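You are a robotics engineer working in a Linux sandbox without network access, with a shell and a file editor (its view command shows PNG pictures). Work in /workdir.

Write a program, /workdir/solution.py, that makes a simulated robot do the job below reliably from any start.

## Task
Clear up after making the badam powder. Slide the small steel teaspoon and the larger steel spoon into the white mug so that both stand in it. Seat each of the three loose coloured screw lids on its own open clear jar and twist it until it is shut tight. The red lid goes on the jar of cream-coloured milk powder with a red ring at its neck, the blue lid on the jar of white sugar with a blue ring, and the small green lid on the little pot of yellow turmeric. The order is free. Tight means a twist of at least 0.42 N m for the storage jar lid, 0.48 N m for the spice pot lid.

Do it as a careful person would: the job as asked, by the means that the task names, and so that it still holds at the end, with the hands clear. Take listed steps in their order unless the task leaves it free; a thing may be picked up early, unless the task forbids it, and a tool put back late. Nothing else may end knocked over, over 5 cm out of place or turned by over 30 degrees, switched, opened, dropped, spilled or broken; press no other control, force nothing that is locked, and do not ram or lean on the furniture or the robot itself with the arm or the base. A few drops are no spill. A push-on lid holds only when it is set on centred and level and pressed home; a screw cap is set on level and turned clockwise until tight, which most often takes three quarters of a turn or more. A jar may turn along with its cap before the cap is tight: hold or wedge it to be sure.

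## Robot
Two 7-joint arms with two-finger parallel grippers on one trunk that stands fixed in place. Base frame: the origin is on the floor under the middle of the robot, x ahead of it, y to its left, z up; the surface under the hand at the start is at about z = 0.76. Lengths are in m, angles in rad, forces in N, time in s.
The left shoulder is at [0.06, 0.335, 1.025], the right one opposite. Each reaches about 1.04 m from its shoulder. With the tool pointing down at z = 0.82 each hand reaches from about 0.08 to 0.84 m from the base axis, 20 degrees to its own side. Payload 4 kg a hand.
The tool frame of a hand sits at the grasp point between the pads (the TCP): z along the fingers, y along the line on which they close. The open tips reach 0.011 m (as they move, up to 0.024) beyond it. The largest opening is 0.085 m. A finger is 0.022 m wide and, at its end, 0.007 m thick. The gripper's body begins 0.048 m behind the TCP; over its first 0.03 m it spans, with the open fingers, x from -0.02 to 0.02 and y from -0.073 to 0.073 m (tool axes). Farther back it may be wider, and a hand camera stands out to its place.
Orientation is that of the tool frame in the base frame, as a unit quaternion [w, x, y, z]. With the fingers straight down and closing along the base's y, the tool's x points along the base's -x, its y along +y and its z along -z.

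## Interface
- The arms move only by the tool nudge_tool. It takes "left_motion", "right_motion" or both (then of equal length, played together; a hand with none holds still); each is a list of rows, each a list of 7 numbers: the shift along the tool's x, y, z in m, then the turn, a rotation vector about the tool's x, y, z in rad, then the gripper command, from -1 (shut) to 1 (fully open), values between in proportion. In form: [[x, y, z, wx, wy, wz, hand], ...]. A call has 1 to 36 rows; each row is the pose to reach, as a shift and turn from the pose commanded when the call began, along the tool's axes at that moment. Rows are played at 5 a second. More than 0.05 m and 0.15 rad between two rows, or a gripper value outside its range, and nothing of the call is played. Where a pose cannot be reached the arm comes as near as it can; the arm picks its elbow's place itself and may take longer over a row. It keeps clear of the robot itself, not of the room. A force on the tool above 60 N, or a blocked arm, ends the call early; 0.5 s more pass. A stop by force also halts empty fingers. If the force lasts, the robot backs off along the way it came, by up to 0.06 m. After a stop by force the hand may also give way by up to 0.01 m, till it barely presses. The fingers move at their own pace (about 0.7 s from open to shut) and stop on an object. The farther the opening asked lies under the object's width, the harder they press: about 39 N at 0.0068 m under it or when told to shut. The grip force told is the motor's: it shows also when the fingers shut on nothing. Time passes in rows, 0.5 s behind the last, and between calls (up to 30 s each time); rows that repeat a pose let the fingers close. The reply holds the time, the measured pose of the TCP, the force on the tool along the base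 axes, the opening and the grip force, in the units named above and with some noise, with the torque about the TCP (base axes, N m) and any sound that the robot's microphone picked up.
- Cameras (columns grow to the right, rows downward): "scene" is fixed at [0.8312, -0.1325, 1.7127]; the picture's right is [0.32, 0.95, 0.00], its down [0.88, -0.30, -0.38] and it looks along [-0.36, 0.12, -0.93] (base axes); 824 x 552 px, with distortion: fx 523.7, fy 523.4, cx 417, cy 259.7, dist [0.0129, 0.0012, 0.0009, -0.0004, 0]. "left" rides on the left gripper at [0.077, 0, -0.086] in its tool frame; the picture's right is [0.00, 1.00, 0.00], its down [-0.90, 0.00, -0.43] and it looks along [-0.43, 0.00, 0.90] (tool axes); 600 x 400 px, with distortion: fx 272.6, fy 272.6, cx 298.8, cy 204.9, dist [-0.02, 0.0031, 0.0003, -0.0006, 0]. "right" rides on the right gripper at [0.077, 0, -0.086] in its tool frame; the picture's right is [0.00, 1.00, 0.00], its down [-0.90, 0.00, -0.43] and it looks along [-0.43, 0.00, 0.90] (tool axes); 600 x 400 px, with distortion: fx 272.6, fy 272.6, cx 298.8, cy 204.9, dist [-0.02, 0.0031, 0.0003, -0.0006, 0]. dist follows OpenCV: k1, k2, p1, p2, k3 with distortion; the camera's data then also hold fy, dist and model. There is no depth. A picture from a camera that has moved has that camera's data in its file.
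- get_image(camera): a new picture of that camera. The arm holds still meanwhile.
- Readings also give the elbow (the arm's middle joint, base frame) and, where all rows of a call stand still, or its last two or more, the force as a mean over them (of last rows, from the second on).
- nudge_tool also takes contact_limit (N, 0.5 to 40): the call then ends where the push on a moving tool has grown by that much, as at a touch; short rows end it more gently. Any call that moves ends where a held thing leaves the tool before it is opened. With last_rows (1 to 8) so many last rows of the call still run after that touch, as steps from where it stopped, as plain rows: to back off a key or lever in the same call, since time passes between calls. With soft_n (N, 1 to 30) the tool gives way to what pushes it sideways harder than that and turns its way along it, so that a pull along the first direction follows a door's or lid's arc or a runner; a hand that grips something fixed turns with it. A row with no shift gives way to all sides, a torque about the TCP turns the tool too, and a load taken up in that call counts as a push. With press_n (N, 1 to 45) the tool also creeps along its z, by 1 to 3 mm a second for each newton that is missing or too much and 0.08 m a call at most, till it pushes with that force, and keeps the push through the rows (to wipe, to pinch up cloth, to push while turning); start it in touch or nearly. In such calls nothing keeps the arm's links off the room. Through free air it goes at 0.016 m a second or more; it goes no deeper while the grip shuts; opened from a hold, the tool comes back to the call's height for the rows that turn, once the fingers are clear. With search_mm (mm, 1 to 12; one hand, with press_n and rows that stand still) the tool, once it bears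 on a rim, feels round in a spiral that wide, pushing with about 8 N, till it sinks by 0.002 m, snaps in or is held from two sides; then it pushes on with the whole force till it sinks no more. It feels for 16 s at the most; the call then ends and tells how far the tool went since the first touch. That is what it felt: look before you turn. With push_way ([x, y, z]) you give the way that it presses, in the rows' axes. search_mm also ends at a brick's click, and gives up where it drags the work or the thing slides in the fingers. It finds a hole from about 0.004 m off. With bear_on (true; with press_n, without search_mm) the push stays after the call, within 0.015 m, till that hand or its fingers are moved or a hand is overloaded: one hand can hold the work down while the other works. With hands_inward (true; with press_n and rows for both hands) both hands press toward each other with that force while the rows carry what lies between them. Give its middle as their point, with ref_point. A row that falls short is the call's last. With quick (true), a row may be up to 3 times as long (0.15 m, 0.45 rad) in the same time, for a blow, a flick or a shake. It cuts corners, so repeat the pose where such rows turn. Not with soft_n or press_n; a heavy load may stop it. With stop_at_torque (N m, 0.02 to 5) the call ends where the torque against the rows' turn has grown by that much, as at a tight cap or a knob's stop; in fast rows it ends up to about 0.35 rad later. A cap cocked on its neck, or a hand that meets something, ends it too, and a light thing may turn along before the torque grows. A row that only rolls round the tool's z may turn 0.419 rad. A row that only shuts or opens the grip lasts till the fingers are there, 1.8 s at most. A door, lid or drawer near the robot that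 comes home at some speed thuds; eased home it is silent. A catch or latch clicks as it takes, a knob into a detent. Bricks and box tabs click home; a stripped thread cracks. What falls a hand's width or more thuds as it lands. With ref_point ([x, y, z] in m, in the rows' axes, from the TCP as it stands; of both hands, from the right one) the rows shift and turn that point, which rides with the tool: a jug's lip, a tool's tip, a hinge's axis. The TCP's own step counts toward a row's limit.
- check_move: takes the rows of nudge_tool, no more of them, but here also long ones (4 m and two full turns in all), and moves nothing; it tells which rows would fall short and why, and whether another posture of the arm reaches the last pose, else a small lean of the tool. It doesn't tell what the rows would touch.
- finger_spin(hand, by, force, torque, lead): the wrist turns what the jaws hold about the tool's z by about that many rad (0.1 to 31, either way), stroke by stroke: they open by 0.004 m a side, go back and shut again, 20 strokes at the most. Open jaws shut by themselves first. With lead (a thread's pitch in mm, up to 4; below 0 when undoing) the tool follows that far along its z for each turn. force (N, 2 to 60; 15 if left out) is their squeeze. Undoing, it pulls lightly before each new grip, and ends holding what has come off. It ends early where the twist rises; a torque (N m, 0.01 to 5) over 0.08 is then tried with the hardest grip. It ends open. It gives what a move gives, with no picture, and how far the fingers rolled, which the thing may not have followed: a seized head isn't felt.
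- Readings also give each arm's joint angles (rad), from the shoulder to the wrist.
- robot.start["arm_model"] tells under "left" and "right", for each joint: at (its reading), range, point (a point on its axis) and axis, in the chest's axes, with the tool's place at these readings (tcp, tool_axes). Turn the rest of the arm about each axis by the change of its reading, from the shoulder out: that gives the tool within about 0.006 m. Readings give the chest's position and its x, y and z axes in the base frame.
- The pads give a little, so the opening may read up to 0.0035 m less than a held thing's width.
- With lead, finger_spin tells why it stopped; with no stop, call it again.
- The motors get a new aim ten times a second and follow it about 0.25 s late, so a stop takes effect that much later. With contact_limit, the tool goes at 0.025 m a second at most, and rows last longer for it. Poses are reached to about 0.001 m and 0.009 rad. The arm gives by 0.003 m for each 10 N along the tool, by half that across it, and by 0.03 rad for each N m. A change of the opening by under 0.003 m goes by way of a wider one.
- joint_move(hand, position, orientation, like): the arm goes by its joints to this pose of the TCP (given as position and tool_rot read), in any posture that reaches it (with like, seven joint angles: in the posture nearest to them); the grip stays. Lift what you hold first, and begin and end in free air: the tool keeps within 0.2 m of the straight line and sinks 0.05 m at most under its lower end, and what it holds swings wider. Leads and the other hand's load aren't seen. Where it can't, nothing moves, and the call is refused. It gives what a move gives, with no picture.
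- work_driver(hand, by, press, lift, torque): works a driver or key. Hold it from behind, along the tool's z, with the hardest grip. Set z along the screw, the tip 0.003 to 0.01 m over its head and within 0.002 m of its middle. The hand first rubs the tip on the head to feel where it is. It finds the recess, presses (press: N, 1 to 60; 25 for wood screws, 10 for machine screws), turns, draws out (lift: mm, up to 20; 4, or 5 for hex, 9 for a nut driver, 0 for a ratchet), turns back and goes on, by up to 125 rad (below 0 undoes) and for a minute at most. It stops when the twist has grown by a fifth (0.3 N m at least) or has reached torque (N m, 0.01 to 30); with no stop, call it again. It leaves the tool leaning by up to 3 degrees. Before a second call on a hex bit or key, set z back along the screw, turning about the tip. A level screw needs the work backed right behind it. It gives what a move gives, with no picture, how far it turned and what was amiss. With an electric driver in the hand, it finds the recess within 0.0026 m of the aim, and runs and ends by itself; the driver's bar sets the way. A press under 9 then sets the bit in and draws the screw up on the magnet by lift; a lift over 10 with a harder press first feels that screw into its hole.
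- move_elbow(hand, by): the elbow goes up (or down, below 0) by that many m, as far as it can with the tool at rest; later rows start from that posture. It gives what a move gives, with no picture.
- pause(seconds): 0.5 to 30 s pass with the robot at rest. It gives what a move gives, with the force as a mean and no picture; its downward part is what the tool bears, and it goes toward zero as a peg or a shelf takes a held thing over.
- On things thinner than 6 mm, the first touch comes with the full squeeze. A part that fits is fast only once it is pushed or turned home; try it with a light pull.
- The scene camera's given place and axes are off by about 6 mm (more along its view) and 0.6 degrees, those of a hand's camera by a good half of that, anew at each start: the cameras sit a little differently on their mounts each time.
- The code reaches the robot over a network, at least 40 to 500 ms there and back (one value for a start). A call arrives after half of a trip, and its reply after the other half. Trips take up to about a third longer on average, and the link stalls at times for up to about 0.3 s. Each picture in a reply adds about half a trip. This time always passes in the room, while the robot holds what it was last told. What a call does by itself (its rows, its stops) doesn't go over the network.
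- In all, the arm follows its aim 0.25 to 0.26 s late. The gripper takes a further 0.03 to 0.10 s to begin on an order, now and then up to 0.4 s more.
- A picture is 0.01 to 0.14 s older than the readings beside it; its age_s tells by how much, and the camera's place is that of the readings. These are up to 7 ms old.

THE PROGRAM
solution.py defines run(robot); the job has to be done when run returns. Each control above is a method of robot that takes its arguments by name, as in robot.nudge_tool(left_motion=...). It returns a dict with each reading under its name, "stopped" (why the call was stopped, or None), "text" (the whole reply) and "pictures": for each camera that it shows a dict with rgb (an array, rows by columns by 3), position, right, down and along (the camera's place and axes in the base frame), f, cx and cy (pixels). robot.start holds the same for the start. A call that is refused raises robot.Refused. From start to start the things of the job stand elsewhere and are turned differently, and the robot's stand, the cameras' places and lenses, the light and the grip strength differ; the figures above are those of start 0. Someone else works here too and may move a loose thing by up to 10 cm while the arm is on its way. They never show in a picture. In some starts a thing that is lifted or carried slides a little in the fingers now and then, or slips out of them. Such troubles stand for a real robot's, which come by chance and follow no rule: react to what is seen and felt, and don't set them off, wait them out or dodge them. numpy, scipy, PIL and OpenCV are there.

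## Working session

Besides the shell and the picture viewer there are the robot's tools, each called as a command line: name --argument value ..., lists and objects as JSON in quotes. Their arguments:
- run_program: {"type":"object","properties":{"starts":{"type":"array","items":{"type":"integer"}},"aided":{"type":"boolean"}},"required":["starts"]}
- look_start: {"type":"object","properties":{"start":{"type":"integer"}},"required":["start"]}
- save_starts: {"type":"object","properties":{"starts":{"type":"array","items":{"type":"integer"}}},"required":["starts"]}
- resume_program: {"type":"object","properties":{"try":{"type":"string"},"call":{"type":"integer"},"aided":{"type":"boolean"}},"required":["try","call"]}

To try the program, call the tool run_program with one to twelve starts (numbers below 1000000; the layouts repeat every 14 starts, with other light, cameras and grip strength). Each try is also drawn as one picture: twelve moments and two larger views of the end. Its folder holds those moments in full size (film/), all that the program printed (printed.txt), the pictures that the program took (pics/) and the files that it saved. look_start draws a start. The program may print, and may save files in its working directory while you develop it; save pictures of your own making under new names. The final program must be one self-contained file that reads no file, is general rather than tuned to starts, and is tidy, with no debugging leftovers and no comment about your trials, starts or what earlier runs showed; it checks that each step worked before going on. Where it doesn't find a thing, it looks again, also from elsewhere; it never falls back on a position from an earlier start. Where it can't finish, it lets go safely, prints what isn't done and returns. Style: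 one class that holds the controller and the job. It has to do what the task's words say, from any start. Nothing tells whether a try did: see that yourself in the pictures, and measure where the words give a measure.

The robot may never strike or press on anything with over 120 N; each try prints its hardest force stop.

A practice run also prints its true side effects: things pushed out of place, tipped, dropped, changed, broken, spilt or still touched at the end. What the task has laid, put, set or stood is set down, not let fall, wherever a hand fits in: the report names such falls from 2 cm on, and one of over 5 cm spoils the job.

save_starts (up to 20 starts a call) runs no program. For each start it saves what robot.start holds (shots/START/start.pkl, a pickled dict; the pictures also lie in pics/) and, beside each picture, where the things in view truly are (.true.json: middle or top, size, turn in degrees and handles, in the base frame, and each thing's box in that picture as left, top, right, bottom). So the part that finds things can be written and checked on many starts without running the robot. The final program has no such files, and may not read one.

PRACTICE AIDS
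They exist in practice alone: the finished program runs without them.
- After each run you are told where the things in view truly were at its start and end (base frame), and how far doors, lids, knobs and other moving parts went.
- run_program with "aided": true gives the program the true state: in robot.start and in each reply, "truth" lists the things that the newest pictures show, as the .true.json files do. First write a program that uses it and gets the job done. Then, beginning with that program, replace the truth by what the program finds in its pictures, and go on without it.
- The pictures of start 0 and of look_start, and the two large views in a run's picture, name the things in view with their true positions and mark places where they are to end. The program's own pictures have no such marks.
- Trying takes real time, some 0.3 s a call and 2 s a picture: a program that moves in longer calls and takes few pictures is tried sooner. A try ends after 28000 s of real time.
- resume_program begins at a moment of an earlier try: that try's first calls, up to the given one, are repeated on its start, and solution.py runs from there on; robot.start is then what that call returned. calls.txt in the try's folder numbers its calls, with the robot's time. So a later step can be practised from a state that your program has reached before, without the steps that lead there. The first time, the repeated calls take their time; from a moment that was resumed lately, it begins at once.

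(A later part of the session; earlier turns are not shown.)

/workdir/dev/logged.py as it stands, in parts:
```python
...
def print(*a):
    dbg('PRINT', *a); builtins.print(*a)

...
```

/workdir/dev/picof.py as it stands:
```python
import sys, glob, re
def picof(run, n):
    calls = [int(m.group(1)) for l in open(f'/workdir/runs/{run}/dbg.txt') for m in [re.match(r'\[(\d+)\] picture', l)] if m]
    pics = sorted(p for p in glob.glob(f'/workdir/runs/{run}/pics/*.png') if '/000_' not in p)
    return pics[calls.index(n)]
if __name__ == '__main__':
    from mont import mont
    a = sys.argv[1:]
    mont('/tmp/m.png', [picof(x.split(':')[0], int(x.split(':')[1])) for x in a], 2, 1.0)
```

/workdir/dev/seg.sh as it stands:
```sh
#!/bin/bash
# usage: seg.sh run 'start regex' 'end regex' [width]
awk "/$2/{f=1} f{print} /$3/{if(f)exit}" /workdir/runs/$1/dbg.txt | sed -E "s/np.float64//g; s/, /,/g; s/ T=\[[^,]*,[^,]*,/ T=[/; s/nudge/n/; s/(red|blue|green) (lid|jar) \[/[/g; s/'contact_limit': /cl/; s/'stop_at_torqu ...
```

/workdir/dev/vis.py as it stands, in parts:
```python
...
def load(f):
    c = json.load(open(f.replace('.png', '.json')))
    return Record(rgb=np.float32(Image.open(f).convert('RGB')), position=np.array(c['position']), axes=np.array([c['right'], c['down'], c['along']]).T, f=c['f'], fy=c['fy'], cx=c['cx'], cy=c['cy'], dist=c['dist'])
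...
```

View /workdir/runs/023_start108/film.png

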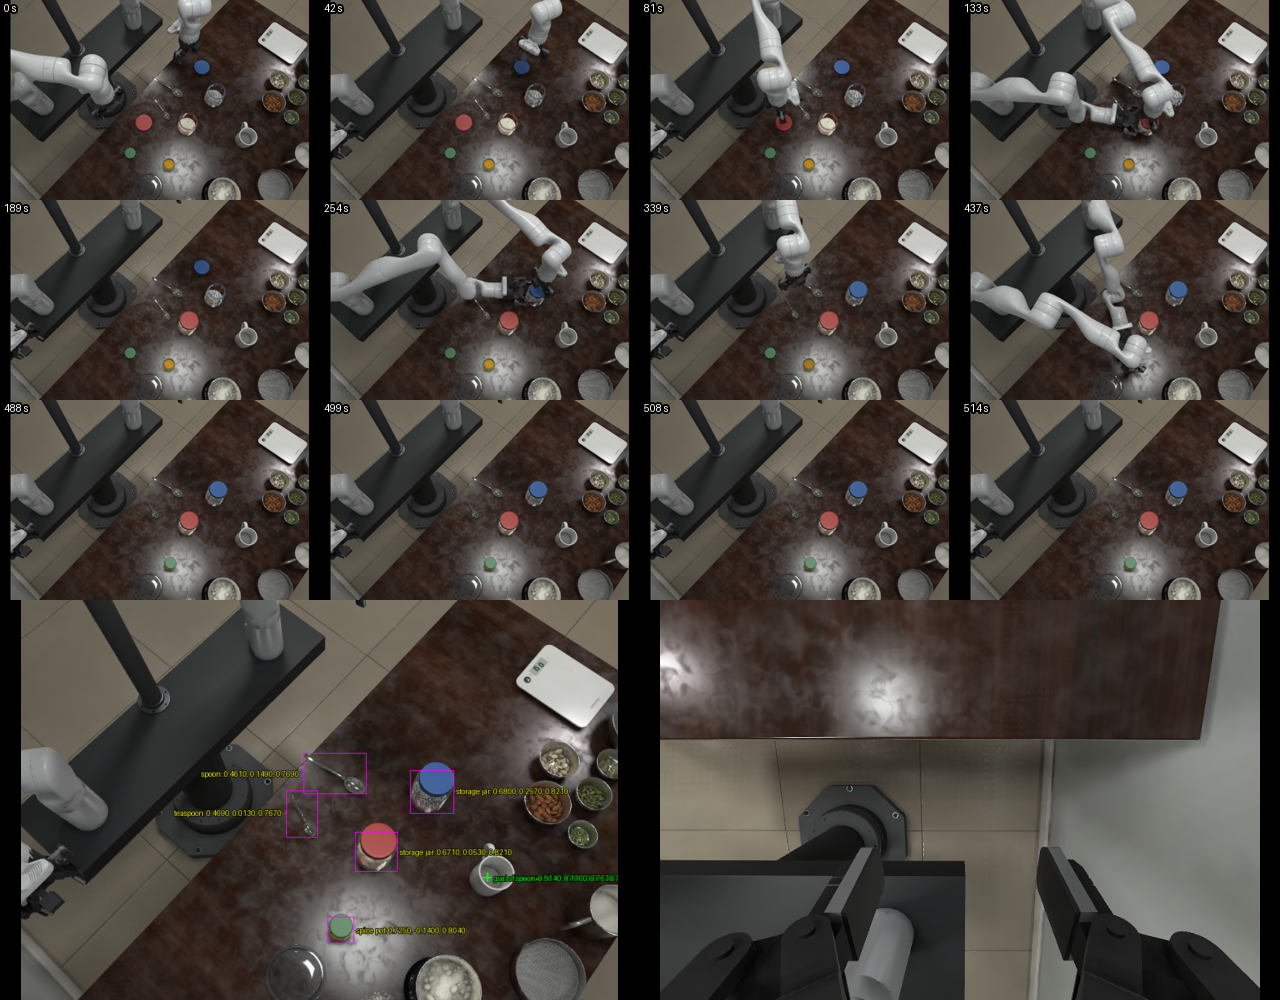

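```bash
cd /workdir/dev && python3 picof.py 023_start108:174 023_start108:176 023_start108:181 023_start108:155
```

```text
(no output)
```

View /tmp/m.png

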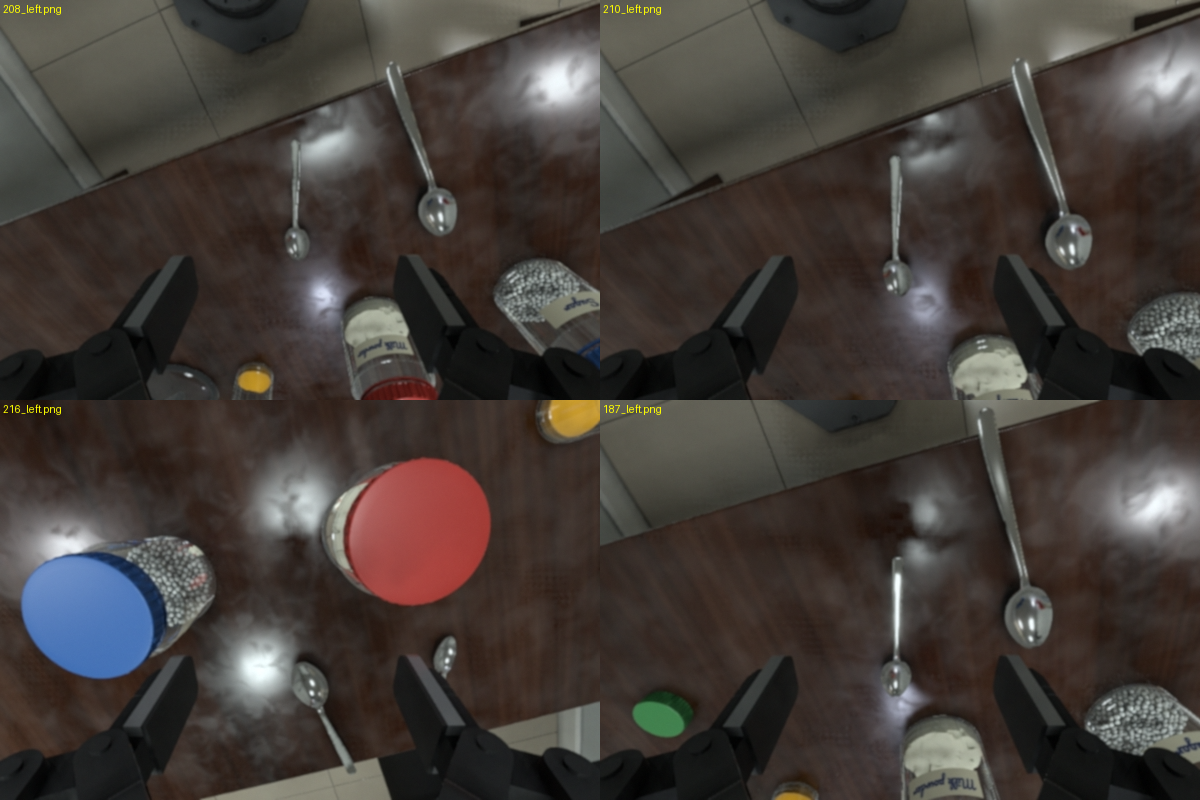

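```bash
cd /workdir && dev/seg.sh 023_start110 '=== jar green' 'zzzz' 215 | grep -v "spot \(red\|blue\|mug\|spoon\|teaspoon\)" | head -130
```

```text
=== jar green
[237] 456.2 joint r p=[ .5982 -.2225 .9899] y=.90 pi=.20 F=[.4,.2,1.3] T=[-.02] o=.0853 g=.1 dq=.01 | [.6,-.22,.767] y-90 t0 | [.784,-.147,.804] y-2 t0
[238] 457.6 n r p=[ .5982 -.2244 .91 ] y=.91 pi=.20 F=[.2,-.5,-.4] T=[.0] o=.0853 g=.1 | [.6,-.22,.767] y-90 t0 | [.784,-.147,.804] y-2 t0
[239] picture right
 spot green lid .13 err [. .] scores [1. 1.]
[240] 459.5 n r p=[ .5974 -.2247 .829 ] y=.91 pi=.20 F=[.7,.4,-.9] T=[.0] o=.0853 g=.1 | [.6,-.22,.767] y-90 t0 | [.784,-.147,.804] y-2 t0
[241] picture right
 spot green lid .13 err [-.2 -.1] scores [1. 1.]
 plan {'cost': (1.707),'yaw': (.904),'pitch': (.2),'sweep': (1.3),'gap': (.045)} right
[242] 461.2 n r p=[ .5966 -.2248 .8041] y=.91 pi=.20 F=[.0,.4,.1] T=[-.01] o=.0683 g=.0 | [.6,-.22,.767] y-90 t0 | [.784,-.147,.804] y-2 t0
[243] 462.5 n r p=[ .5974 -.2229 .8033] y=.90 pi=.20 F=[.3,.0,.2] T=[-.02] o=.0683 g=.1 | [.6,-.22,.767] y-90 t0 | [.784,-.147,.804] y-2 t0
[244] 463.9 n r p=[ .5968 -.2227 .7834] y=.90 pi=.20 F=[-.3,.5,.5] T=[.03] o=.0682 g=.0 {cl3} | [.6,-.22,.767] y-90 t0 | [.784,-.147,.804] y-2 t0
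[245] 465.7 n r p=[ .5971 -.2231 .7832] y=.90 pi=.20 F=[.4,-.5,.1] T=[-.01] o=.05 g=33.3 | [.6,-.22,.768] y-90 t0 | [.784,-.147,.804] y-2 t0
[246] 468.6 n r p=[ .5966 -.2219 .9304] y=.90 pi=.20 F=[-.3,-.5,.0] T=[.0] o=.0 g=26.7 | [.548,-.106,.767] y150 t180 in[ 27. -111. 172.] | [.784,-.147,.804] y-2 t0 STOP stopped in row 7 (right hand): the held thing 
PRINT Setback: the right hand stopped short: stopped in row 7 (right hand): the held thing left the tool; the commanded pose is now the measured one.
[247] 469.4 n r p=[ .5967 -.2222 .9303] y=.91 pi=.20 F=[1.0,.5,-.1] T=[.02] o=.0646 g=.0 | [.548,-.106,.767] y150 t180 | [.784,-.147,.804] y-2 t0
[248] 470.5 n r p=[ .5918 -.228 .9697] y=.90 pi=.20 F=[.1,.2,-1.0] T=[.01] o=.0684 g=.1 | [.548,-.106,.767] y150 t180 | [.784,-.147,.804] y-2 t0
[249] 471.5 n r p=[ .5917 -.2281 .9898] y=.90 pi=.20 F=[-.4,-.1,.5] T=[-.02] o=.0684 g=.1 | [.548,-.106,.767] y150 t180 | [.784,-.147,.804] y-2 t0
[250] 474.3 joint r p=[ .3083 -.4525 1.0602] y=.00 pi=.25 F=[-.4,.3,-.3] T=[-.02] o=.0684 g=.1 dq=.01 | [.548,-.106,.767] y150 t180 | [.784,-.147,.804] y-2 t0
[251] picture scene
 spot green ring .03 err [1.3 .3] scores [1. 1.]
 spot green jar .13 err [1.3 .3] scores [1. 1.]
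 spot green lid .45 err [.8 . ] scores [.93 1. ]
=== jar green
[252] 481.9 joint r p=[ .5466 -.1089 .9898] y=.90 pi=.20 F=[.0,-1.0,-.4] T=[.0] o=.0684 g=.0 dq=.01 | [.548,-.106,.767] y150 t180 | [.784,-.147,.804] y-2 t0
[253] 483.4 n r p=[ .547 -.1078 .9088] y=.91 pi=.20 F=[.4,-.5,-.3] T=[.03] o=.0852 g=.0 | [.548,-.106,.767] y150 t180 | [.784,-.147,.804] y-2 t0
[254] picture right
 spot green lid .13 err [-.1 .1] scores [.93 1. ]
[255] 485.3 n r p=[ .5459 -.1083 .8283] y=.91 pi=.20 F=[.6,.7,-.5] T=[.05] o=.0852 g=.1 | [.548,-.106,.767] y150 t180 | [.784,-.147,.804] y-2 t0
[256] picture right
 spot green lid .13 err [ . -.2] scores [.84 1. ]
 plan {'cost': (1.707),'yaw': (.904),'pitch': (.2),'sweep': (1.3),'gap': (.045)} right
[257] 486.9 n r p=[ .5453 -.1096 .8036] y=.91 pi=.21 F=[.1,.6,.3] T=[.03] o=.0686 g=.1 | [.548,-.106,.767] y150 t180 | [.784,-.147,.804] y-2 t0
[258] 488.4 n r p=[ .5453 -.1097 .7833] y=.91 pi=.21 F=[-.8,-.1,.4] T=[-.02] o=.0686 g=.0 {cl3} | [.548,-.106,.767] y150 t180 | [.784,-.147,.804] y-2 t0
[259] 490.1 n r p=[ .5453 -.1093 .7834] y=.91 pi=.21 F=[.3,.4,.0] T=[.0] o=.0497 g=32.2 | [.548,-.106,.768] y150 t180 | [.784,-.147,.804] y-2 t0
[260] 492.2 n r p=[ .5459 -.1096 .9323] y=.91 pi=.21 F=[.4,-.3,.4] T=[-.01] o=.0497 g=32.8 | [.549,-.106,.916] y150 t180 in[ 1. . 17.] | [.784,-.147,.804] y-2 t0
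[261] 493.0 n r p=[ .5455 -.1096 .9318] y=.91 pi=.21 F=[-.6,.0,-.5] T=[-.02] o=.0497 g=32.1 | [.548,-.106,.916] y150 t180 in[ 1. -. 16.] | [.784,-.147,.804] y-2 t0
[262] 495.9 n r p=[ .7365 -.207 .9314] y=.91 pi=.20 F=[.4,.1,.2] T=[-.01] o=.0497 g=33.0 | [.739,-.203,.916] y150 t180 in[ 1. -1. 16.] | [.784,-.147,.804] y-2 t0
[263] picture right
 spot green jar .13 err [-. .3] scores [1. 1.]
[264] picture right
 held [ 3.5 . 10.2] .311 [1.] top [ .7399 -.2027 .9221] err [ .9 .3 -1.4]
[265] 498.2 n r p=[ .7725 -.1603 .8861] y=.90 pi=.61 F=[.0,.0,-.1] T=[-.01] o=.0497 g=32.3 | [.779,-.152,.873] y149 t157 in[ 1. -. 17.] | [.784,-.147,.804] y-2 t0
[266] 503.3 n r p=[ .7825 -.1481 .8723] y=.91 pi=.32 F=[.6,-.4,4.7] T=[.02] o=.0497 g=32.3 | [.786,-.143,.857] y150 t174 in[ 1. -. 16.] | [.79,-.139,.804] y-1 t0
[267] 504.4 n r p=[ .7829 -.1476 .8723] y=.91 pi=.32 F=[.2,-.3,.9] T=[.03] o=.0497 g=32.5 {cl3} | [.787,-.143,.857] y150 t175 in[ 1. . 16.] | [.79,-.139,.804] y-1 t0 stop
[268] picture right
 held [ 2.1 -.1 10.1] .213 [.84] top [ .786 -.1435 .8634] err [-1. -.5 -1.1]
[269] 505.9 n r p=[ .7816 -.1483 .9314] y=.90 pi=.32 F=[.4,.5,-.6] T=[.01] o=.0497 g=32.0 | [.786,-.143,.916] y150 t175 in[ 2. . 17.] | [.79,-.139,.804] y-1 t0
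[270] 507.7 n r p=[ .7368 -.2093 .9318] y=.90 pi=.20 F=[.1,-.1,.2] T=[.03] o=.0497 g=32.3 | [.74,-.206,.916] y150 t179 in[ 1. . 16.] | [.79,-.139,.804] y-1 t0
[271] picture right
 spot green jar .13 err [.7 .4] scores [.93 1. ]
[272] picture right
 held [ 3.8 . 10.3] .332 [.98] top [ .7404 -.2048 .9224] err [ .4 1.2 -1.1]
[273] 510.1 n r p=[ .7782 -.1548 .8862] y=.91 pi=.63 F=[.5,-.1,-.8] T=[.02] o=.0497 g=32.5 | [.785,-.146,.874] y149 t157 in[ 2. -. 16.] | [.79,-.139,.804] y-1 t0
[274] 515.0 n r p=[ .788 -.1418 .8721] y=.90 pi=.33 F=[-.5,-.7,5.0] T=[.04] o=.0497 g=33.0 | [.792,-.137,.857] y150 t174 in[ 1. . 16.] | [.796,-.132,.804] y-2 t0
[275] 516.1 n r p=[ .7884 -.1416 .8724] y=.90 pi=.33 F=[-.2,-.6,1.4] T=[-.03] o=.0497 g=32.8 {cl3} | [.793,-.136,.857] y150 t174 in[ 2. . 17.] | [.797,-.132,.804] y-2 t0 stop
[276] picture right
 held [ 5.8 -.3 9.8] .482 [.9] top [ .7936 -.1346 .865 ] err [.6 1.4 .5]
[277] 517.8 n r p=[ .7877 -.1416 .931 ] y=.90 pi=.33 F=[.5,-.7,-.8] T=[.03] o=.0497 g=32.0 | [.792,-.136,.916] y150 t174 in[ 2. -. 16.] | [.797,-.132,.804] y-2 t0
[278] 519.6 n r p=[ .737 -.2084 .9315] y=.90 pi=.19 F=[.4,-.2,.0] T=[.04] o=.0497 g=32.2 | [.74,-.205,.915] y150 t178 in[ 1. . 17.] | [.797,-.132,.804] y-2 t0
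[279] picture right
 spot green jar .13 err [.1 1. ] scores [.93 1. ]
[280] picture right
 held [ 4.1 -.1 10.5] .342 [1.] top [ .7407 -.2036 .922 ] err [ .7 1.4 -.5]
[281] 521.9 n r p=[ .785 -.1469 .8849] y=.91 pi=.64 F=[.5,.1,-.8] T=[.02] o=.0488 g=31.4 | [.792,-.138,.872] y153 t154 in[ 1. . 17.] | [.797,-.132,.804] y-2 t0
[282] 526.8 n r p=[ .7949 -.1352 .8733] y=.90 pi=.34 F=[-.2,-1.0,5.6] T=[.02] o=.0488 g=31.1 | [.799,-.13,.858] y154 t171 in[ 1. . 17.] | [.803,-.126,.804] y-2 t0
[283] 527.9 n r p=[ .7949 -.135 .8737] y=.90 pi=.34 F=[.0,-.5,1.2] T=[-.02] o=.0488 g=30.9 {cl3} | [.799,-.13,.858] y154 t171 in[ 1. . 17.] | [.803,-.125,.804] y-2 t1 stop
[284] picture right
 held [ .9 -.2 10.8] .19 [.87] top [ .7975 -.1314 .8639] err [-1.5 -1.4 -1.6]
[285] 529.5 n r p=[ .7941 -.1345 .9304] y=.90 pi=.34 F=[-.2,.2,-.3] T=[.04] o=.0488 g=31.1 | [.798,-.13,.915] y154 t171 in[ 1. . 17.] | [.803,-.125,.804] y-2 t0
[286] 531.6 n r p=[ .7368 -.207 .9303] y=.91 pi=.20 F=[-.1,.0,-.2] T=[.03] o=.0488 g=30.8 | [.739,-.204,.914] y154 t179 in[ . -. 17.] | [.803,-.125,.804] y-2 t0
[287] picture right
 spot green jar .13 err [1. .7] scores [.93 1. ]
[288] picture right
 held [ 2.7 -. 10.7] .27 [.98] top [ .7396 -.2032 .9203] err [ .6 .8 -1.2]
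[289] 534.0 n r p=[ .7925 -.1381 .8856] y=.91 pi=.57 F=[.3,.0,.7] T=[-.01] o=.0488 g=31.3 | [.798,-.13,.872] y154 t158 in[ 1. -1. 17.] | [.803,-.125,.804] y-2 t0
[290] 538.9 n r p=[ .8031 -.1251 .8728] y=.91 pi=.27 F=[-1.2,-1.1,4.6] T=[.0] o=.0488 g=30.6 | [.806,-.121,.857] y154 t175 in[ 1. -. 17.] | [.809,-.118,.804] y-2 t0
[291] 540.0 n r p=[ .803 -.125 .873] y=.91 pi=.27 F=[-.6,-.7,1.3] T=[-.01] o=.0488 g=30.5 {cl3} | [.806,-.121,.857] y154 t175 in[ . -. 17.] | [.809,-.118,.804] y-2 t0 stop
[292] picture right
 held [ 1. -.1 10.5] .204 [.84] top [ .8052 -.122 .8631] err [-.8 -1. -1.4]
[293] 541.7 n r p=[ .8027 -.1249 .9305] y=.91 pi=.27 F=[-.2,-.7,.2] T=[.01] o=.0488 g=31.1 | [.806,-.121,.915] y154 t175 in[ 1. . 16.] | [.809,-.118,.804] y-2 t0
[294] 544.1 n r p=[ .7362 -.2081 .9307] y=.90 pi=.20 F=[.1,.0,-.3] T=[-.01] o=.0488 g=30.6 | [.739,-.205,.914] y154 t179 in[ 1. . 17.] | [.809,-.118,.804] y-2 t0
[295] picture right
 spot green jar .13 err [.9 .8] scores [.78 1. ]
[296] picture right
 held [ 2.6 .1 10.8] .269 [.98] top [ .7391 -.2045 .9206] err [ .1 .5 -.9]
[297] 546.6 n r p=[ .7975 -.1315 .8863] y=.91 pi=.56 F=[.3,.0,-1.0] T=[-.01] o=.0488 g=30.9 | [.804,-.124,.873] y153 t158 in[ 1. . 17.] | [.809,-.118,.804] y-2 t0
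[298] 551.5 n r p=[ .8078 -.1194 .8729] y=.90 pi=.27 F=[.8,-.8,4.4] T=[.02] o=.0488 g=31.1 | [.811,-.115,.857] y154 t175 in[ 1. -. 17.] | [.816,-.112,.804] y-2 t0
[299] 552.5 n r p=[ .8083 -.1193 .8731] y=.90 pi=.27 F=[-.9,.3,1.5] T=[.03] o=.0488 g=30.3 {cl3} | [.812,-.115,.857] y154 t175 in[ 1. . 17.] | [.816,-.112,.804] y-2 t0 stop
[300] picture right
 held [ 1. -. 11.2] .202 [.89] top [ .8107 -.1162 .8625] err [-1.3 -1.2 -2. ]
[301] 554.5 n r p=[ .8055 -.1182 .9202] y=.90 pi=.27 F=[-.2,-.1,-.1] T=[.02] o=.0488 g=30.7 | [.809,-.114,.904] y154 t175 in[ 1. . 17.] | [.816,-.112,.804] y-2 t0
[302] 556.9 n r p=[ .7344 -.208 .9206] y=.90 pi=.20 F=[-.7,-.8,-.5] T=[.04] o=.0488 g=30.7 | [.737,-.205,.904] y154 t179 in[ 1. . 17.] | [.816,-.112,.804] y-2 t0
[303] picture right
 spot green jar .13 err [.5 1.8] scores [.64 .69]
[304] picture right
 held [ 3. .2 10.5] .25 [.98] top [ .7377 -.2042 .9109] err [ .7 .8 -.6]
[305] 559.4 n r p=[ .8032 -.1256 .8754] y=.91 pi=.55 F=[-.4,-.8,.0] T=[.0] o=.0488 g=31.3 | [.809,-.118,.861] y154 t159 in[ 1. -. 17.] | [.816,-.111,.804] y-2 t0
[306] 560.7 n r p=[ .8041 -.1235 .8874] y=.90 pi=.54 F=[-.5,-.3,-.2] T=[.02] o=.0488 g=30.2 | [.81,-.116,.873] y153 t159 in[ 1. -. 17.] | [.816,-.111,.804] y-2 t0
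[307] 565.6 n r p=[ .8135 -.1113 .8729] y=.90 pi=.26 F=[.6,-1.1,5.1] T=[.01] o=.0488 g=30.8 | [.817,-.107,.856] y154 t176 in[ 1. -. 18.] | [.821,-.104,.804] y-2 t1
[308] 566.7 n r p=[ .8139 -.1113 .8731] y=.90 pi=.26 F=[-.5,-.1,1.3] T=[-.02] o=.0488 g=30.6 {cl3} | [.817,-.107,.857] y154 t176 in[ 1. -. 17.] | [.821,-.104,.804] y-2 t0 stop
[309] picture right
 held [ 1.1 -.2 11. ] .195 [.86] top [ .8162 -.1082 .8628] err [-.8 -1.2 -1.7]
[310] 568.2 n r p=[ .8127 -.1117 .8828] y=.90 pi=.26 F=[1.1,.1,.1] T=[.0] o=.0488 g=30.9 | [.816,-.108,.867] y154 t176 in[ 1. . 17.] | [.822,-.104,.804] y-2 t0
PRINT Setback: the right hand stopped short: None.
[311] 569.3 n r p=[ .8115 -.1121 .8902] y=.90 pi=.27 F=[-.4,-.2,-.6] T=[.0] o=.0488 g=30.9 | [.815,-.108,.874] y154 t175 | [.822,-.104,.804] y-2 t0
PRINT While clearing the hands: the right hand stopped short: None.
[312] 570.7 n r p=[ .8033 -.12 .9293] y=.90 pi=.27 F=[.1,-.5,-.3] T=[.01] o=.0488 g=30.9 | [.807,-.116,.913] y154 t175 | [.822,-.104,.804] y-2 t0
[313] 571.5 n r p=[ .8033 -.1199 .9296] y=.90 pi=.27 F=[.1,.5,-.7] T=[-.02] o=.0488 g=30.5 | [.807,-.116,.914] y154 t175 | [.822,-.104,.804] y-2 t0
PRINT While clearing the hands: the right hand stopped short: None.
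[314] picture scene
 spot green ring .03 err NONE scores [.21]
 spot green top .03 err NONE scores [-.06]
 spot green jar .13 err NONE scores [.21]
 spot green lid .45 err NONE scores [.19]
[315] 579.2 joint l p=[.4494 .0997 1.0599] y=-.00 pi=.45 F=[.2,.1,-1.1] T=[-.02] o=.0316 g=.1 dq=.06 | [.807,-.116,.913] y154 t175 | [.822,-.104,.804] y-2 t0
[316] picture left
 spot green lid .25 err NONE scores [-.06]
[317] 582.8 joint l p=[.45 .32 1.0603] y=-.00 pi=.45 F=[-.2,.2,-.4] T=[.01] o=.0316 g=.1 dq=.03 | [.807,-.116,.913] y154 t175 | [.822,-.104,.804] y-2 t0
[318] picture left
 spot green lid .25 err NONE scores [-.02]
[319] 586.0 joint l p=[.7199 .3197 1.0599] y=-.00 pi=.45 F=[.3,-.9,.8] T=[-.01] o=.0316 g=.0 dq=.01 | [.807,-.116,.913] y154 t175 | [.822,-.104,.804] y-2 t0
[320] picture left
 spot green lid .25 err NONE scores [.11]
[321] 588.4 joint l p=[.7199 .0997 1.0599] y=.00 pi=.45 F=[.9,.4,.7] T=[.02] o=.0316 g=.0 dq=.03 | [.807,-.116,.913] y154 t175 | [.822,-.104,.804] y-2 t0
[322] picture left
 spot green lid .25 err NONE scores [.12]
[323] 592.7 joint l p=[.3082 .4527 1.0597] y=.00 pi=.25 F=[.8,.0,.2] T=[.01] o=.0316 g=.0 dq=.00 | [.807,-.116,.913] y154 t175 | [.822,-.104,.804] y-2 t0
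[324] 598.9 joint r p=[ .45 -.1003 1.0602] y=-.00 pi=.45 F=[.6,.3,-.4] T=[.0] o=.0 g=25.0 dq=.04 | [.444,-.098,.767] y87 t0 | [.822,-.104,.804] y-2 t0 STOP stopped (right hand): the held thing left the tool; the com
PRINT Setback: the right arm stopped on its way: stopped (right hand): the held thing left the tool; the commanded pose is now the measured one.
```

```bash
cd /workdir && grep -n "PRINT" runs/023_start103/dbg.txt | head; n=$(grep -n "PRINT" runs/023_start103/dbg.txt | head -1 | cut -d: -f1); sed -n "$((n-12)),$((n+6))p" runs/023_start103/dbg.txt | cut -c1-220
```

```text
129:PRINT While clearing the hands: the right hand stopped short: None.
145:PRINT Setback: the right hand stopped short: None.
147:PRINT While clearing the hands: the right hand stopped short: None.
423:PRINT While clearing the hands: the right hand stopped short: None.
438:PRINT Setback: the right hand stopped short: None.
440:PRINT While clearing the hands: the right hand stopped short: None.
455:PRINT Setback: the right hand stopped short: None.
457:PRINT While clearing the hands: the right hand stopped short: None.
472:PRINT Setback: the right hand stopped short: None.
[78] 153.6 nudge r p=[0.6636 0.0023 0.8875] y=1.08 pi=0.00 F=[9.3, -4.3, 0.8] T=[-0.19, -0.3, 0.65] o=0.0805 g=22.7  oF=[-9.6, 4.1, 2.7] oT=-0.6 oo=0.0863 | red lid [0.663, 0.002, 0.88] y11.0 t1 | red jar [0.664, 0.002, 
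[79] 155.1 nudge r p=[0.6659 0.0024 0.8871] y=1.08 pi=0.00 F=[3.7, -3.6, 1.1] T=[-0.09, -0.03, 0.55] o=0.0805 g=22.9  oF=[-4.8, 3.0, 1.2] oT=-0.46 oo=0.0854 | red lid [0.666, 0.002, 0.879] y11.0 t0 | red jar [0.666, 0.00
[80] 156.7 nudge r p=[0.6706 0.0019 0.8873] y=1.07 pi=0.00 F=[-1.2, -1.2, 2.2] T=[-0.04, 0.06, 0.0] o=0.0805 g=22.5  oF=[1.8, 0.8, -0.3] oT=0.01 oo=0.0852 | red lid [0.67, 0.002, 0.879] y10.0 t0 | red jar [0.67, 0.002, 0
[81] 157.5 nudge l p=[0.6537 0.0103 0.8431] y=-0.50 pi=1.47 F=[2.4, 0.4, 0.6] T=[0.0, 0.0, -0.05] o=0.0852 g=0.1  | red lid [0.67, 0.001, 0.879] y10.0 t0 | red jar [0.67, 0.002, 0.822] y-91.0 t0
[82] 159.4 nudge l p=[0.6261 0.0249 0.8432] y=-0.50 pi=1.47 F=[0.2, 0.5, 0.0] T=[0.03, -0.01, 0.02] o=0.0852 g=0.0  | red lid [0.671, 0.002, 0.879] y10.0 t0 | red jar [0.671, 0.002, 0.822] y-91.0 t0
[83] 160.4 nudge r p=[0.6711 0.0021 0.8874] y=1.07 pi=0.00 F=[0.6, -0.7, -1.1] T=[0.0, 0.01, 0.02] o=0.0849 g=0.0  oF=[0.9, 0.1, 0.0] oT=0.03 oo=0.0852 | red lid [0.67, 0.002, 0.879] y10.0 t0 | red jar [0.67, 0.002, 0.82
[84] 163.5 nudge l p=[0.4919 0.1004 0.989 ] y=-0.50 pi=0.70 F=[0.3, -0.7, 1.0] T=[0.08, -0.04, 0.06] o=0.0852 g=0.1  | red lid [0.67, 0.002, 0.879] y10.0 t0 | red jar [0.67, 0.002, 0.821] y-91.0 t0
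[85] 167.2 joint l p=[0.3086 0.4529 1.06  ] y=0.00 pi=0.25 F=[-0.2, 0.8, 0.4] T=[0.02, -0.02, 0.01] o=0.0852 g=0.1  dq=0.01 | red lid [0.67, 0.002, 0.879] y10.0 t0 | red jar [0.67, 0.002, 0.821] y-91.0 t0
[86] 168.7 nudge r p=[0.6704 0.0026 0.9268] y=1.07 pi=0.00 F=[-0.1, -0.6, 0.1] T=[-0.03, -0.02, 0.01] o=0.0849 g=0.1  | red lid [0.67, 0.002, 0.879] y10.0 t0 | red jar [0.67, 0.002, 0.821] y-91.0 t0
=== DONE red
[87] 171.5 nudge r p=[0.6687 0.0021 0.9643] y=1.07 pi=0.01 F=[-0.4, -0.4, 0.3] T=[0.01, -0.02, -0.01] o=0.0849 g=0.1  | red lid [0.67, 0.002, 0.879] y10.0 t0 | red jar [0.67, 0.002, 0.821] y-91.0 t0
[88] 172.3 nudge r p=[0.6687 0.002  0.9646] y=1.07 pi=0.01 F=[0.7, 0.3, 0.3] T=[0.02, 0.0, 0.02] o=0.0849 g=0.1  | red lid [0.67, 0.002, 0.879] y10.0 t0 | red jar [0.67, 0.002, 0.821] y-91.0 t0
PRINT While clearing the hands: the right hand stopped short: None.
[89] picture scene
     spot red ring 0.03 err NONE scores [0.08]
     spot red top 0.03 err NONE scores [0.14]
     spot blue ring 0.03 err [-0.5  0.3] scores [0.84 1.  ]
     spot green ring 0.03 err [-0.3  1.5] scores [0.97 1.  ]
     spot red jar 0.13 err NONE scores [0.11]
```

```bash
cd /workdir && python3 - <<'E'
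import pickle
for run,ns in (('023_start103',(86,87,88)),('023_start110',(301,310,311,312,313))):
    L=pickle.load(open(f'runs/{run}/log.pkl','rb'))
    for n,name,k,r in L:
        if n in ns:
            print(run,n,name,k,r['right_joint angles'],r['right_elbow']); print('   ',r['text'].split('\n')[0][:400])
E
sed -n 129,165p runs/023_start103/dbg.txt | cut -c1-200 | grep -v spot; grep -n "^8[6-8]\b" runs/023_start103/calls.txt | cut -c1-600
```

```text
023_start103 86 nudge_tool {} [0.51, 1.134, 0.086, 0.328, -0.079, 1.677, 0.586] [0.3951, -0.1525, 1.2028]
    clock: 168.7
023_start103 87 nudge_tool {} [0.494, 1.227, -0.503, 0.019, 0.497, 1.892, 0.564] [0.4138, -0.1495, 1.1727]
    clock: 171.5
023_start103 88 nudge_tool {} [0.494, 1.225, -0.501, 0.019, 0.497, 1.892, 0.564] [0.4138, -0.1495, 1.1727]
    clock: 172.3
023_start110 301 nudge_tool {} [0.208, 1.288, 0.026, 0.037, -0.197, 1.604, 0.668] [0.4573, -0.2534, 1.1446]
    clock: 554.5
023_start110 310 nudge_tool {} [0.222, 1.337, 0.103, 0.038, -0.257, 1.555, 0.667] [0.461, -0.2438, 1.1221]
    clock: 568.2
023_start110 311 nudge_tool {} [0.218, 1.325, 0.098, 0.045, -0.26, 1.56, 0.668] [0.4599, -0.2485, 1.1277]
    clock: 569.3
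023_start110 312 nudge_tool {} [0.209, 1.274, 0.147, 0.035, -0.314, 1.621, 0.668] [0.4575, -0.2528, 1.1443]
    clock: 570.7
023_start110 313 nudge_tool {} [0.209, 1.274, 0.147, 0.035, -0.312, 1.621, 0.668] [0.4575, -0.2528, 1.1443]
    clock: 571.5
PRINT While clearing the hands: the right hand stopped short: None.
[89] picture scene
[90] 175.0 nudge r p=[0.668  0.0011 0.9745] y=1.07 pi=0.01 F=[0.5, 0.1, 0.1] T=[0.01, -0.03, 0.02] o=0.0849 g=0.1  | red lid [0.67, 0.002, 0.879] y10.0 t0 | red jar [0.67, 0.002, 0.821] y-91.0 t0
PRINT Setback: the right hand stopped short: None.
[91] 176.0 nudge r p=[0.666  0.0007 0.9815] y=1.07 pi=0.01 F=[-0.4, -0.1, 0.6] T=[0.0, 0.02, -0.01] o=0.0849 g=0.1  | red lid [0.67, 0.002, 0.879] y10.0 t0 | red jar [0.67, 0.002, 0.821] y-91.0 t0
PRINT While clearing the hands: the right hand stopped short: None.
[92] picture scene
[93] 183.7 joint r p=[ 0.3097 -0.4531  1.0601] y=0.00 pi=0.25 F=[-0.2, 0.0, -0.1] T=[0.01, 0.01, -0.02] o=0.0849 g=0.0  dq=0.01 | red lid [0.67, 0.002, 0.879] y10.0 t0 | red jar [0.67, 0.002, 0.821] y
=== jar blue
[94] 191.1 joint l p=[0.5301 0.3004 0.9902] y=1.13 pi=-0.00 F=[-0.1, 0.3, -0.4] T=[0.02, -0.01, 0.03] o=0.0852 g=0.1  dq=0.01 | blue lid [0.53, 0.3, 0.767] y-90.0 t0 | blue jar [0.68, 0.2, 0.821] y-90
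[95] 192.5 nudge l p=[0.5296 0.3005 0.9039] y=1.14 pi=-0.00 F=[-0.4, 1.0, 0.1] T=[0.02, 0.0, 0.02] o=0.0852 g=0.1  | blue lid [0.53, 0.3, 0.767] y-90.0 t0 | blue jar [0.68, 0.2, 0.821] y-90.0 t0
86:86 168.7 s nudge_tool
87:87 171.5 s nudge_tool
88:88 172.3 s nudge_tool
```

```bash
cd /workdir/dev && python3 picof.py 023_start110:254 023_start110:256 023_start110:264 023_start110:241 023_start110:239 023_start110:251; cd ..; dev/seg.sh 023_start104 '=== jar blue' 'picture scene' 215 | cut -c1-230 | sed -n 1,45p
```

```text
=== jar blue
[91] 187.9 joint l p=[.4807 .2989 .9904] y=1.13 pi=-.00 F=[-1.1,.3,.6] T=[.0] o=.0853 g=.1 dq=.03 | [.48,.3,.767] y-90 t0 | [.63,.2,.821] y-90 t0
[92] 189.4 n l p=[.4807 .2998 .9035] y=1.13 pi=.00 F=[.3,.5,.4] T=[-.02] o=.0853 g=.0 | [.48,.3,.767] y-90 t0 | [.63,.2,.821] y-90 t0
[93] picture left
 spot blue lid .13 err [ .3 -.2] scores [1. 1.]
[94] 191.2 n l p=[.48 .3008 .8182] y=1.13 pi=.00 F=[-.5,.3,-.3] T=[.03] o=.0853 g=.0 | [.48,.3,.767] y-90 t0 | [.63,.2,.821] y-90 t0
[95] picture left
 spot blue lid .13 err [ .6 -.2] scores [1. 1.]
 plan {'cost': (.0),'yaw': (1.129),'pitch': (.0),'sweep': (2.7),'gap': (.023)} left
[96] 192.8 n l p=[.4806 .3009 .7929] y=1.13 pi=.00 F=[.6,.3,.5] T=[.04] o=.0853 g=.1 | [.48,.3,.767] y-90 t0 | [.63,.2,.821] y-90 t0
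[97] 194.3 n l p=[.4804 .3011 .7734] y=1.13 pi=.00 F=[-1.0,.8,.0] T=[.01] o=.0853 g=.0 {cl3} | [.48,.3,.767] y-90 t0 | [.63,.2,.821] y-90 t0
[98] 195.8 n l p=[.4802 .3011 .7734] y=1.13 pi=.00 F=[-.1,-.2,-.8] T=[.0] o=.0793 g=21.8 | [.48,.3,.768] y-90 t0 | [.63,.2,.821] y-90 t0
[99] 197.8 n l p=[.48 .301 .9211] y=1.13 pi=.00 F=[-.2,-.7,-.9] T=[.0] o=.0793 g=22.0 | [.479,.3,.915] y-90 t0 in[-1. -. 6.] | [.63,.2,.821] y-90 t0
[100] 198.6 n l p=[.4803 .301 .9208] y=1.13 pi=.00 F=[-.1,.2,-1.2] T=[-.02] o=.0793 g=22.0 | [.48,.3,.915] y-90 t0 in[-1. . 6.] | [.63,.2,.821] y-90 t0
[101] 201.2 n l p=[.5994 .1349 .9208] y=1.13 pi=.00 F=[-.2,-.1,.9] T=[.03] o=.0793 g=21.4 | [.599,.134,.915] y-90 t0 in[-1. . 6.] | [.63,.2,.821] y-90 t0
[102] picture left
 spot blue jar .13 err [-.2 -.4] scores [.72 .82]
[103] picture left
 held [-2.6 .6 .2] .013 [.97] top [.5988 .1323 .9206] err [-.2 -1.7 -1.9]
[104] 203.2 n l p=[.6269 .1954 .9157] y=1.13 pi=.23 F=[-.4,.1,-.3] T=[.0] o=.0793 g=21.8 | [.627,.196,.91] y-89 t13 in[-1. -. 6.] | [.63,.2,.821] y-90 t0
[105] 204.5 n l p=[.6264 .1942 .9178] y=1.13 pi=.23 F=[.1,-.1,-.6] T=[.02] o=.0793 g=22.1 | [.627,.194,.912] y-89 t13 in[-1. 1. 6.] | [.63,.2,.821] y-90 t0
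[106] 208.9 n l p=[.6315 .2052 .8963] y=1.13 pi=.02 F=[.3,-.4,1.5] T=[.03] o=.0793 g=21.2 | [.631,.204,.89] y-90 t0 in[-1. . 6.] | [.631,.203,.822] y-89 t0
[107] 209.9 n l p=[.6316 .2057 .8941] y=1.13 pi=.02 F=[.2,-.3,-1.4] T=[.0] o=.0793 g=22.0 {cl3} | [.631,.205,.888] y-90 t0 in[-1. -. 6.] | [.632,.205,.828] y-89 t0 stop
[108] picture left
 held [-. .7 .3] .067 [.92] top [.6322 .2054 .8938] err [ 1.2 .4 -2.7]
[109] 211.2 n l p=[.6315 .2058 .9233] y=1.13 pi=.01 F=[.0,-.1,-2.6] T=[.01] o=.0793 g=21.4 | [.631,.205,.918] y-90 t0 in[-1. -. 5.] | [.631,.205,.857] y-90 t0
[110] 213.0 n l p=[.5987 .1336 .9241] y=1.12 pi=.00 F=[.4,-1.0,-.9] T=[.04] o=.0793 g=22.1 | [.598,.132,.918] y-90 t1 in[-2. . 6.] | [.598,.132,.858] y-90 t1
[111] picture left
 spot blue jar .13 err NONE scores [.02]
PRINT Setback: the blue jar is not to be seen where it was.
[112] 215.9 n l p=[.4835 .2999 .8745] y=1.12 pi=.01 F=[.8,.8,.0] T=[.03] o=.0793 g=21.9 | [.483,.298,.882] y-90 t0 | [.483,.298,.822] y-90 t0 STOP stopped in row 11 (left hand): the force on the tool passed its limi
PRINT While clearing the hands: the left hand stopped short: stopped in row 11 (left hand): the force on the tool passed its limit at 60 N (the readings are from after the stop); the commanded pose is now the measur
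[113] 217.1 n l p=[.4844 .2999 .9142] y=1.12 pi=.01 F=[-.1,-1.1,-1.9] T=[-.01] o=.0793 g=21.4 | [.483,.298,.922] y-90 t0 | [.484,.298,.861] y-90 t0
[114] 218.1 n l p=[.4822 .2991 .991 ] y=1.12 pi=.01 F=[.4,.1,-1.3] T=[.01] o=.0792 g=21.5 | [.481,.297,.998] y-90 t0 | [.482,.297,.938] y-90 t0
[115] 224.2 joint l p=[.3147 .4419 1.0604] y=.01 pi=.25 F=[-.3,-.2,-2.4] T=[.02] o=.0792 g=21.3 dq=.06 | [.311,.442,1.067] y-153 t14 | [.325,.442,1.008] y-153 t14
[116] picture scene
```

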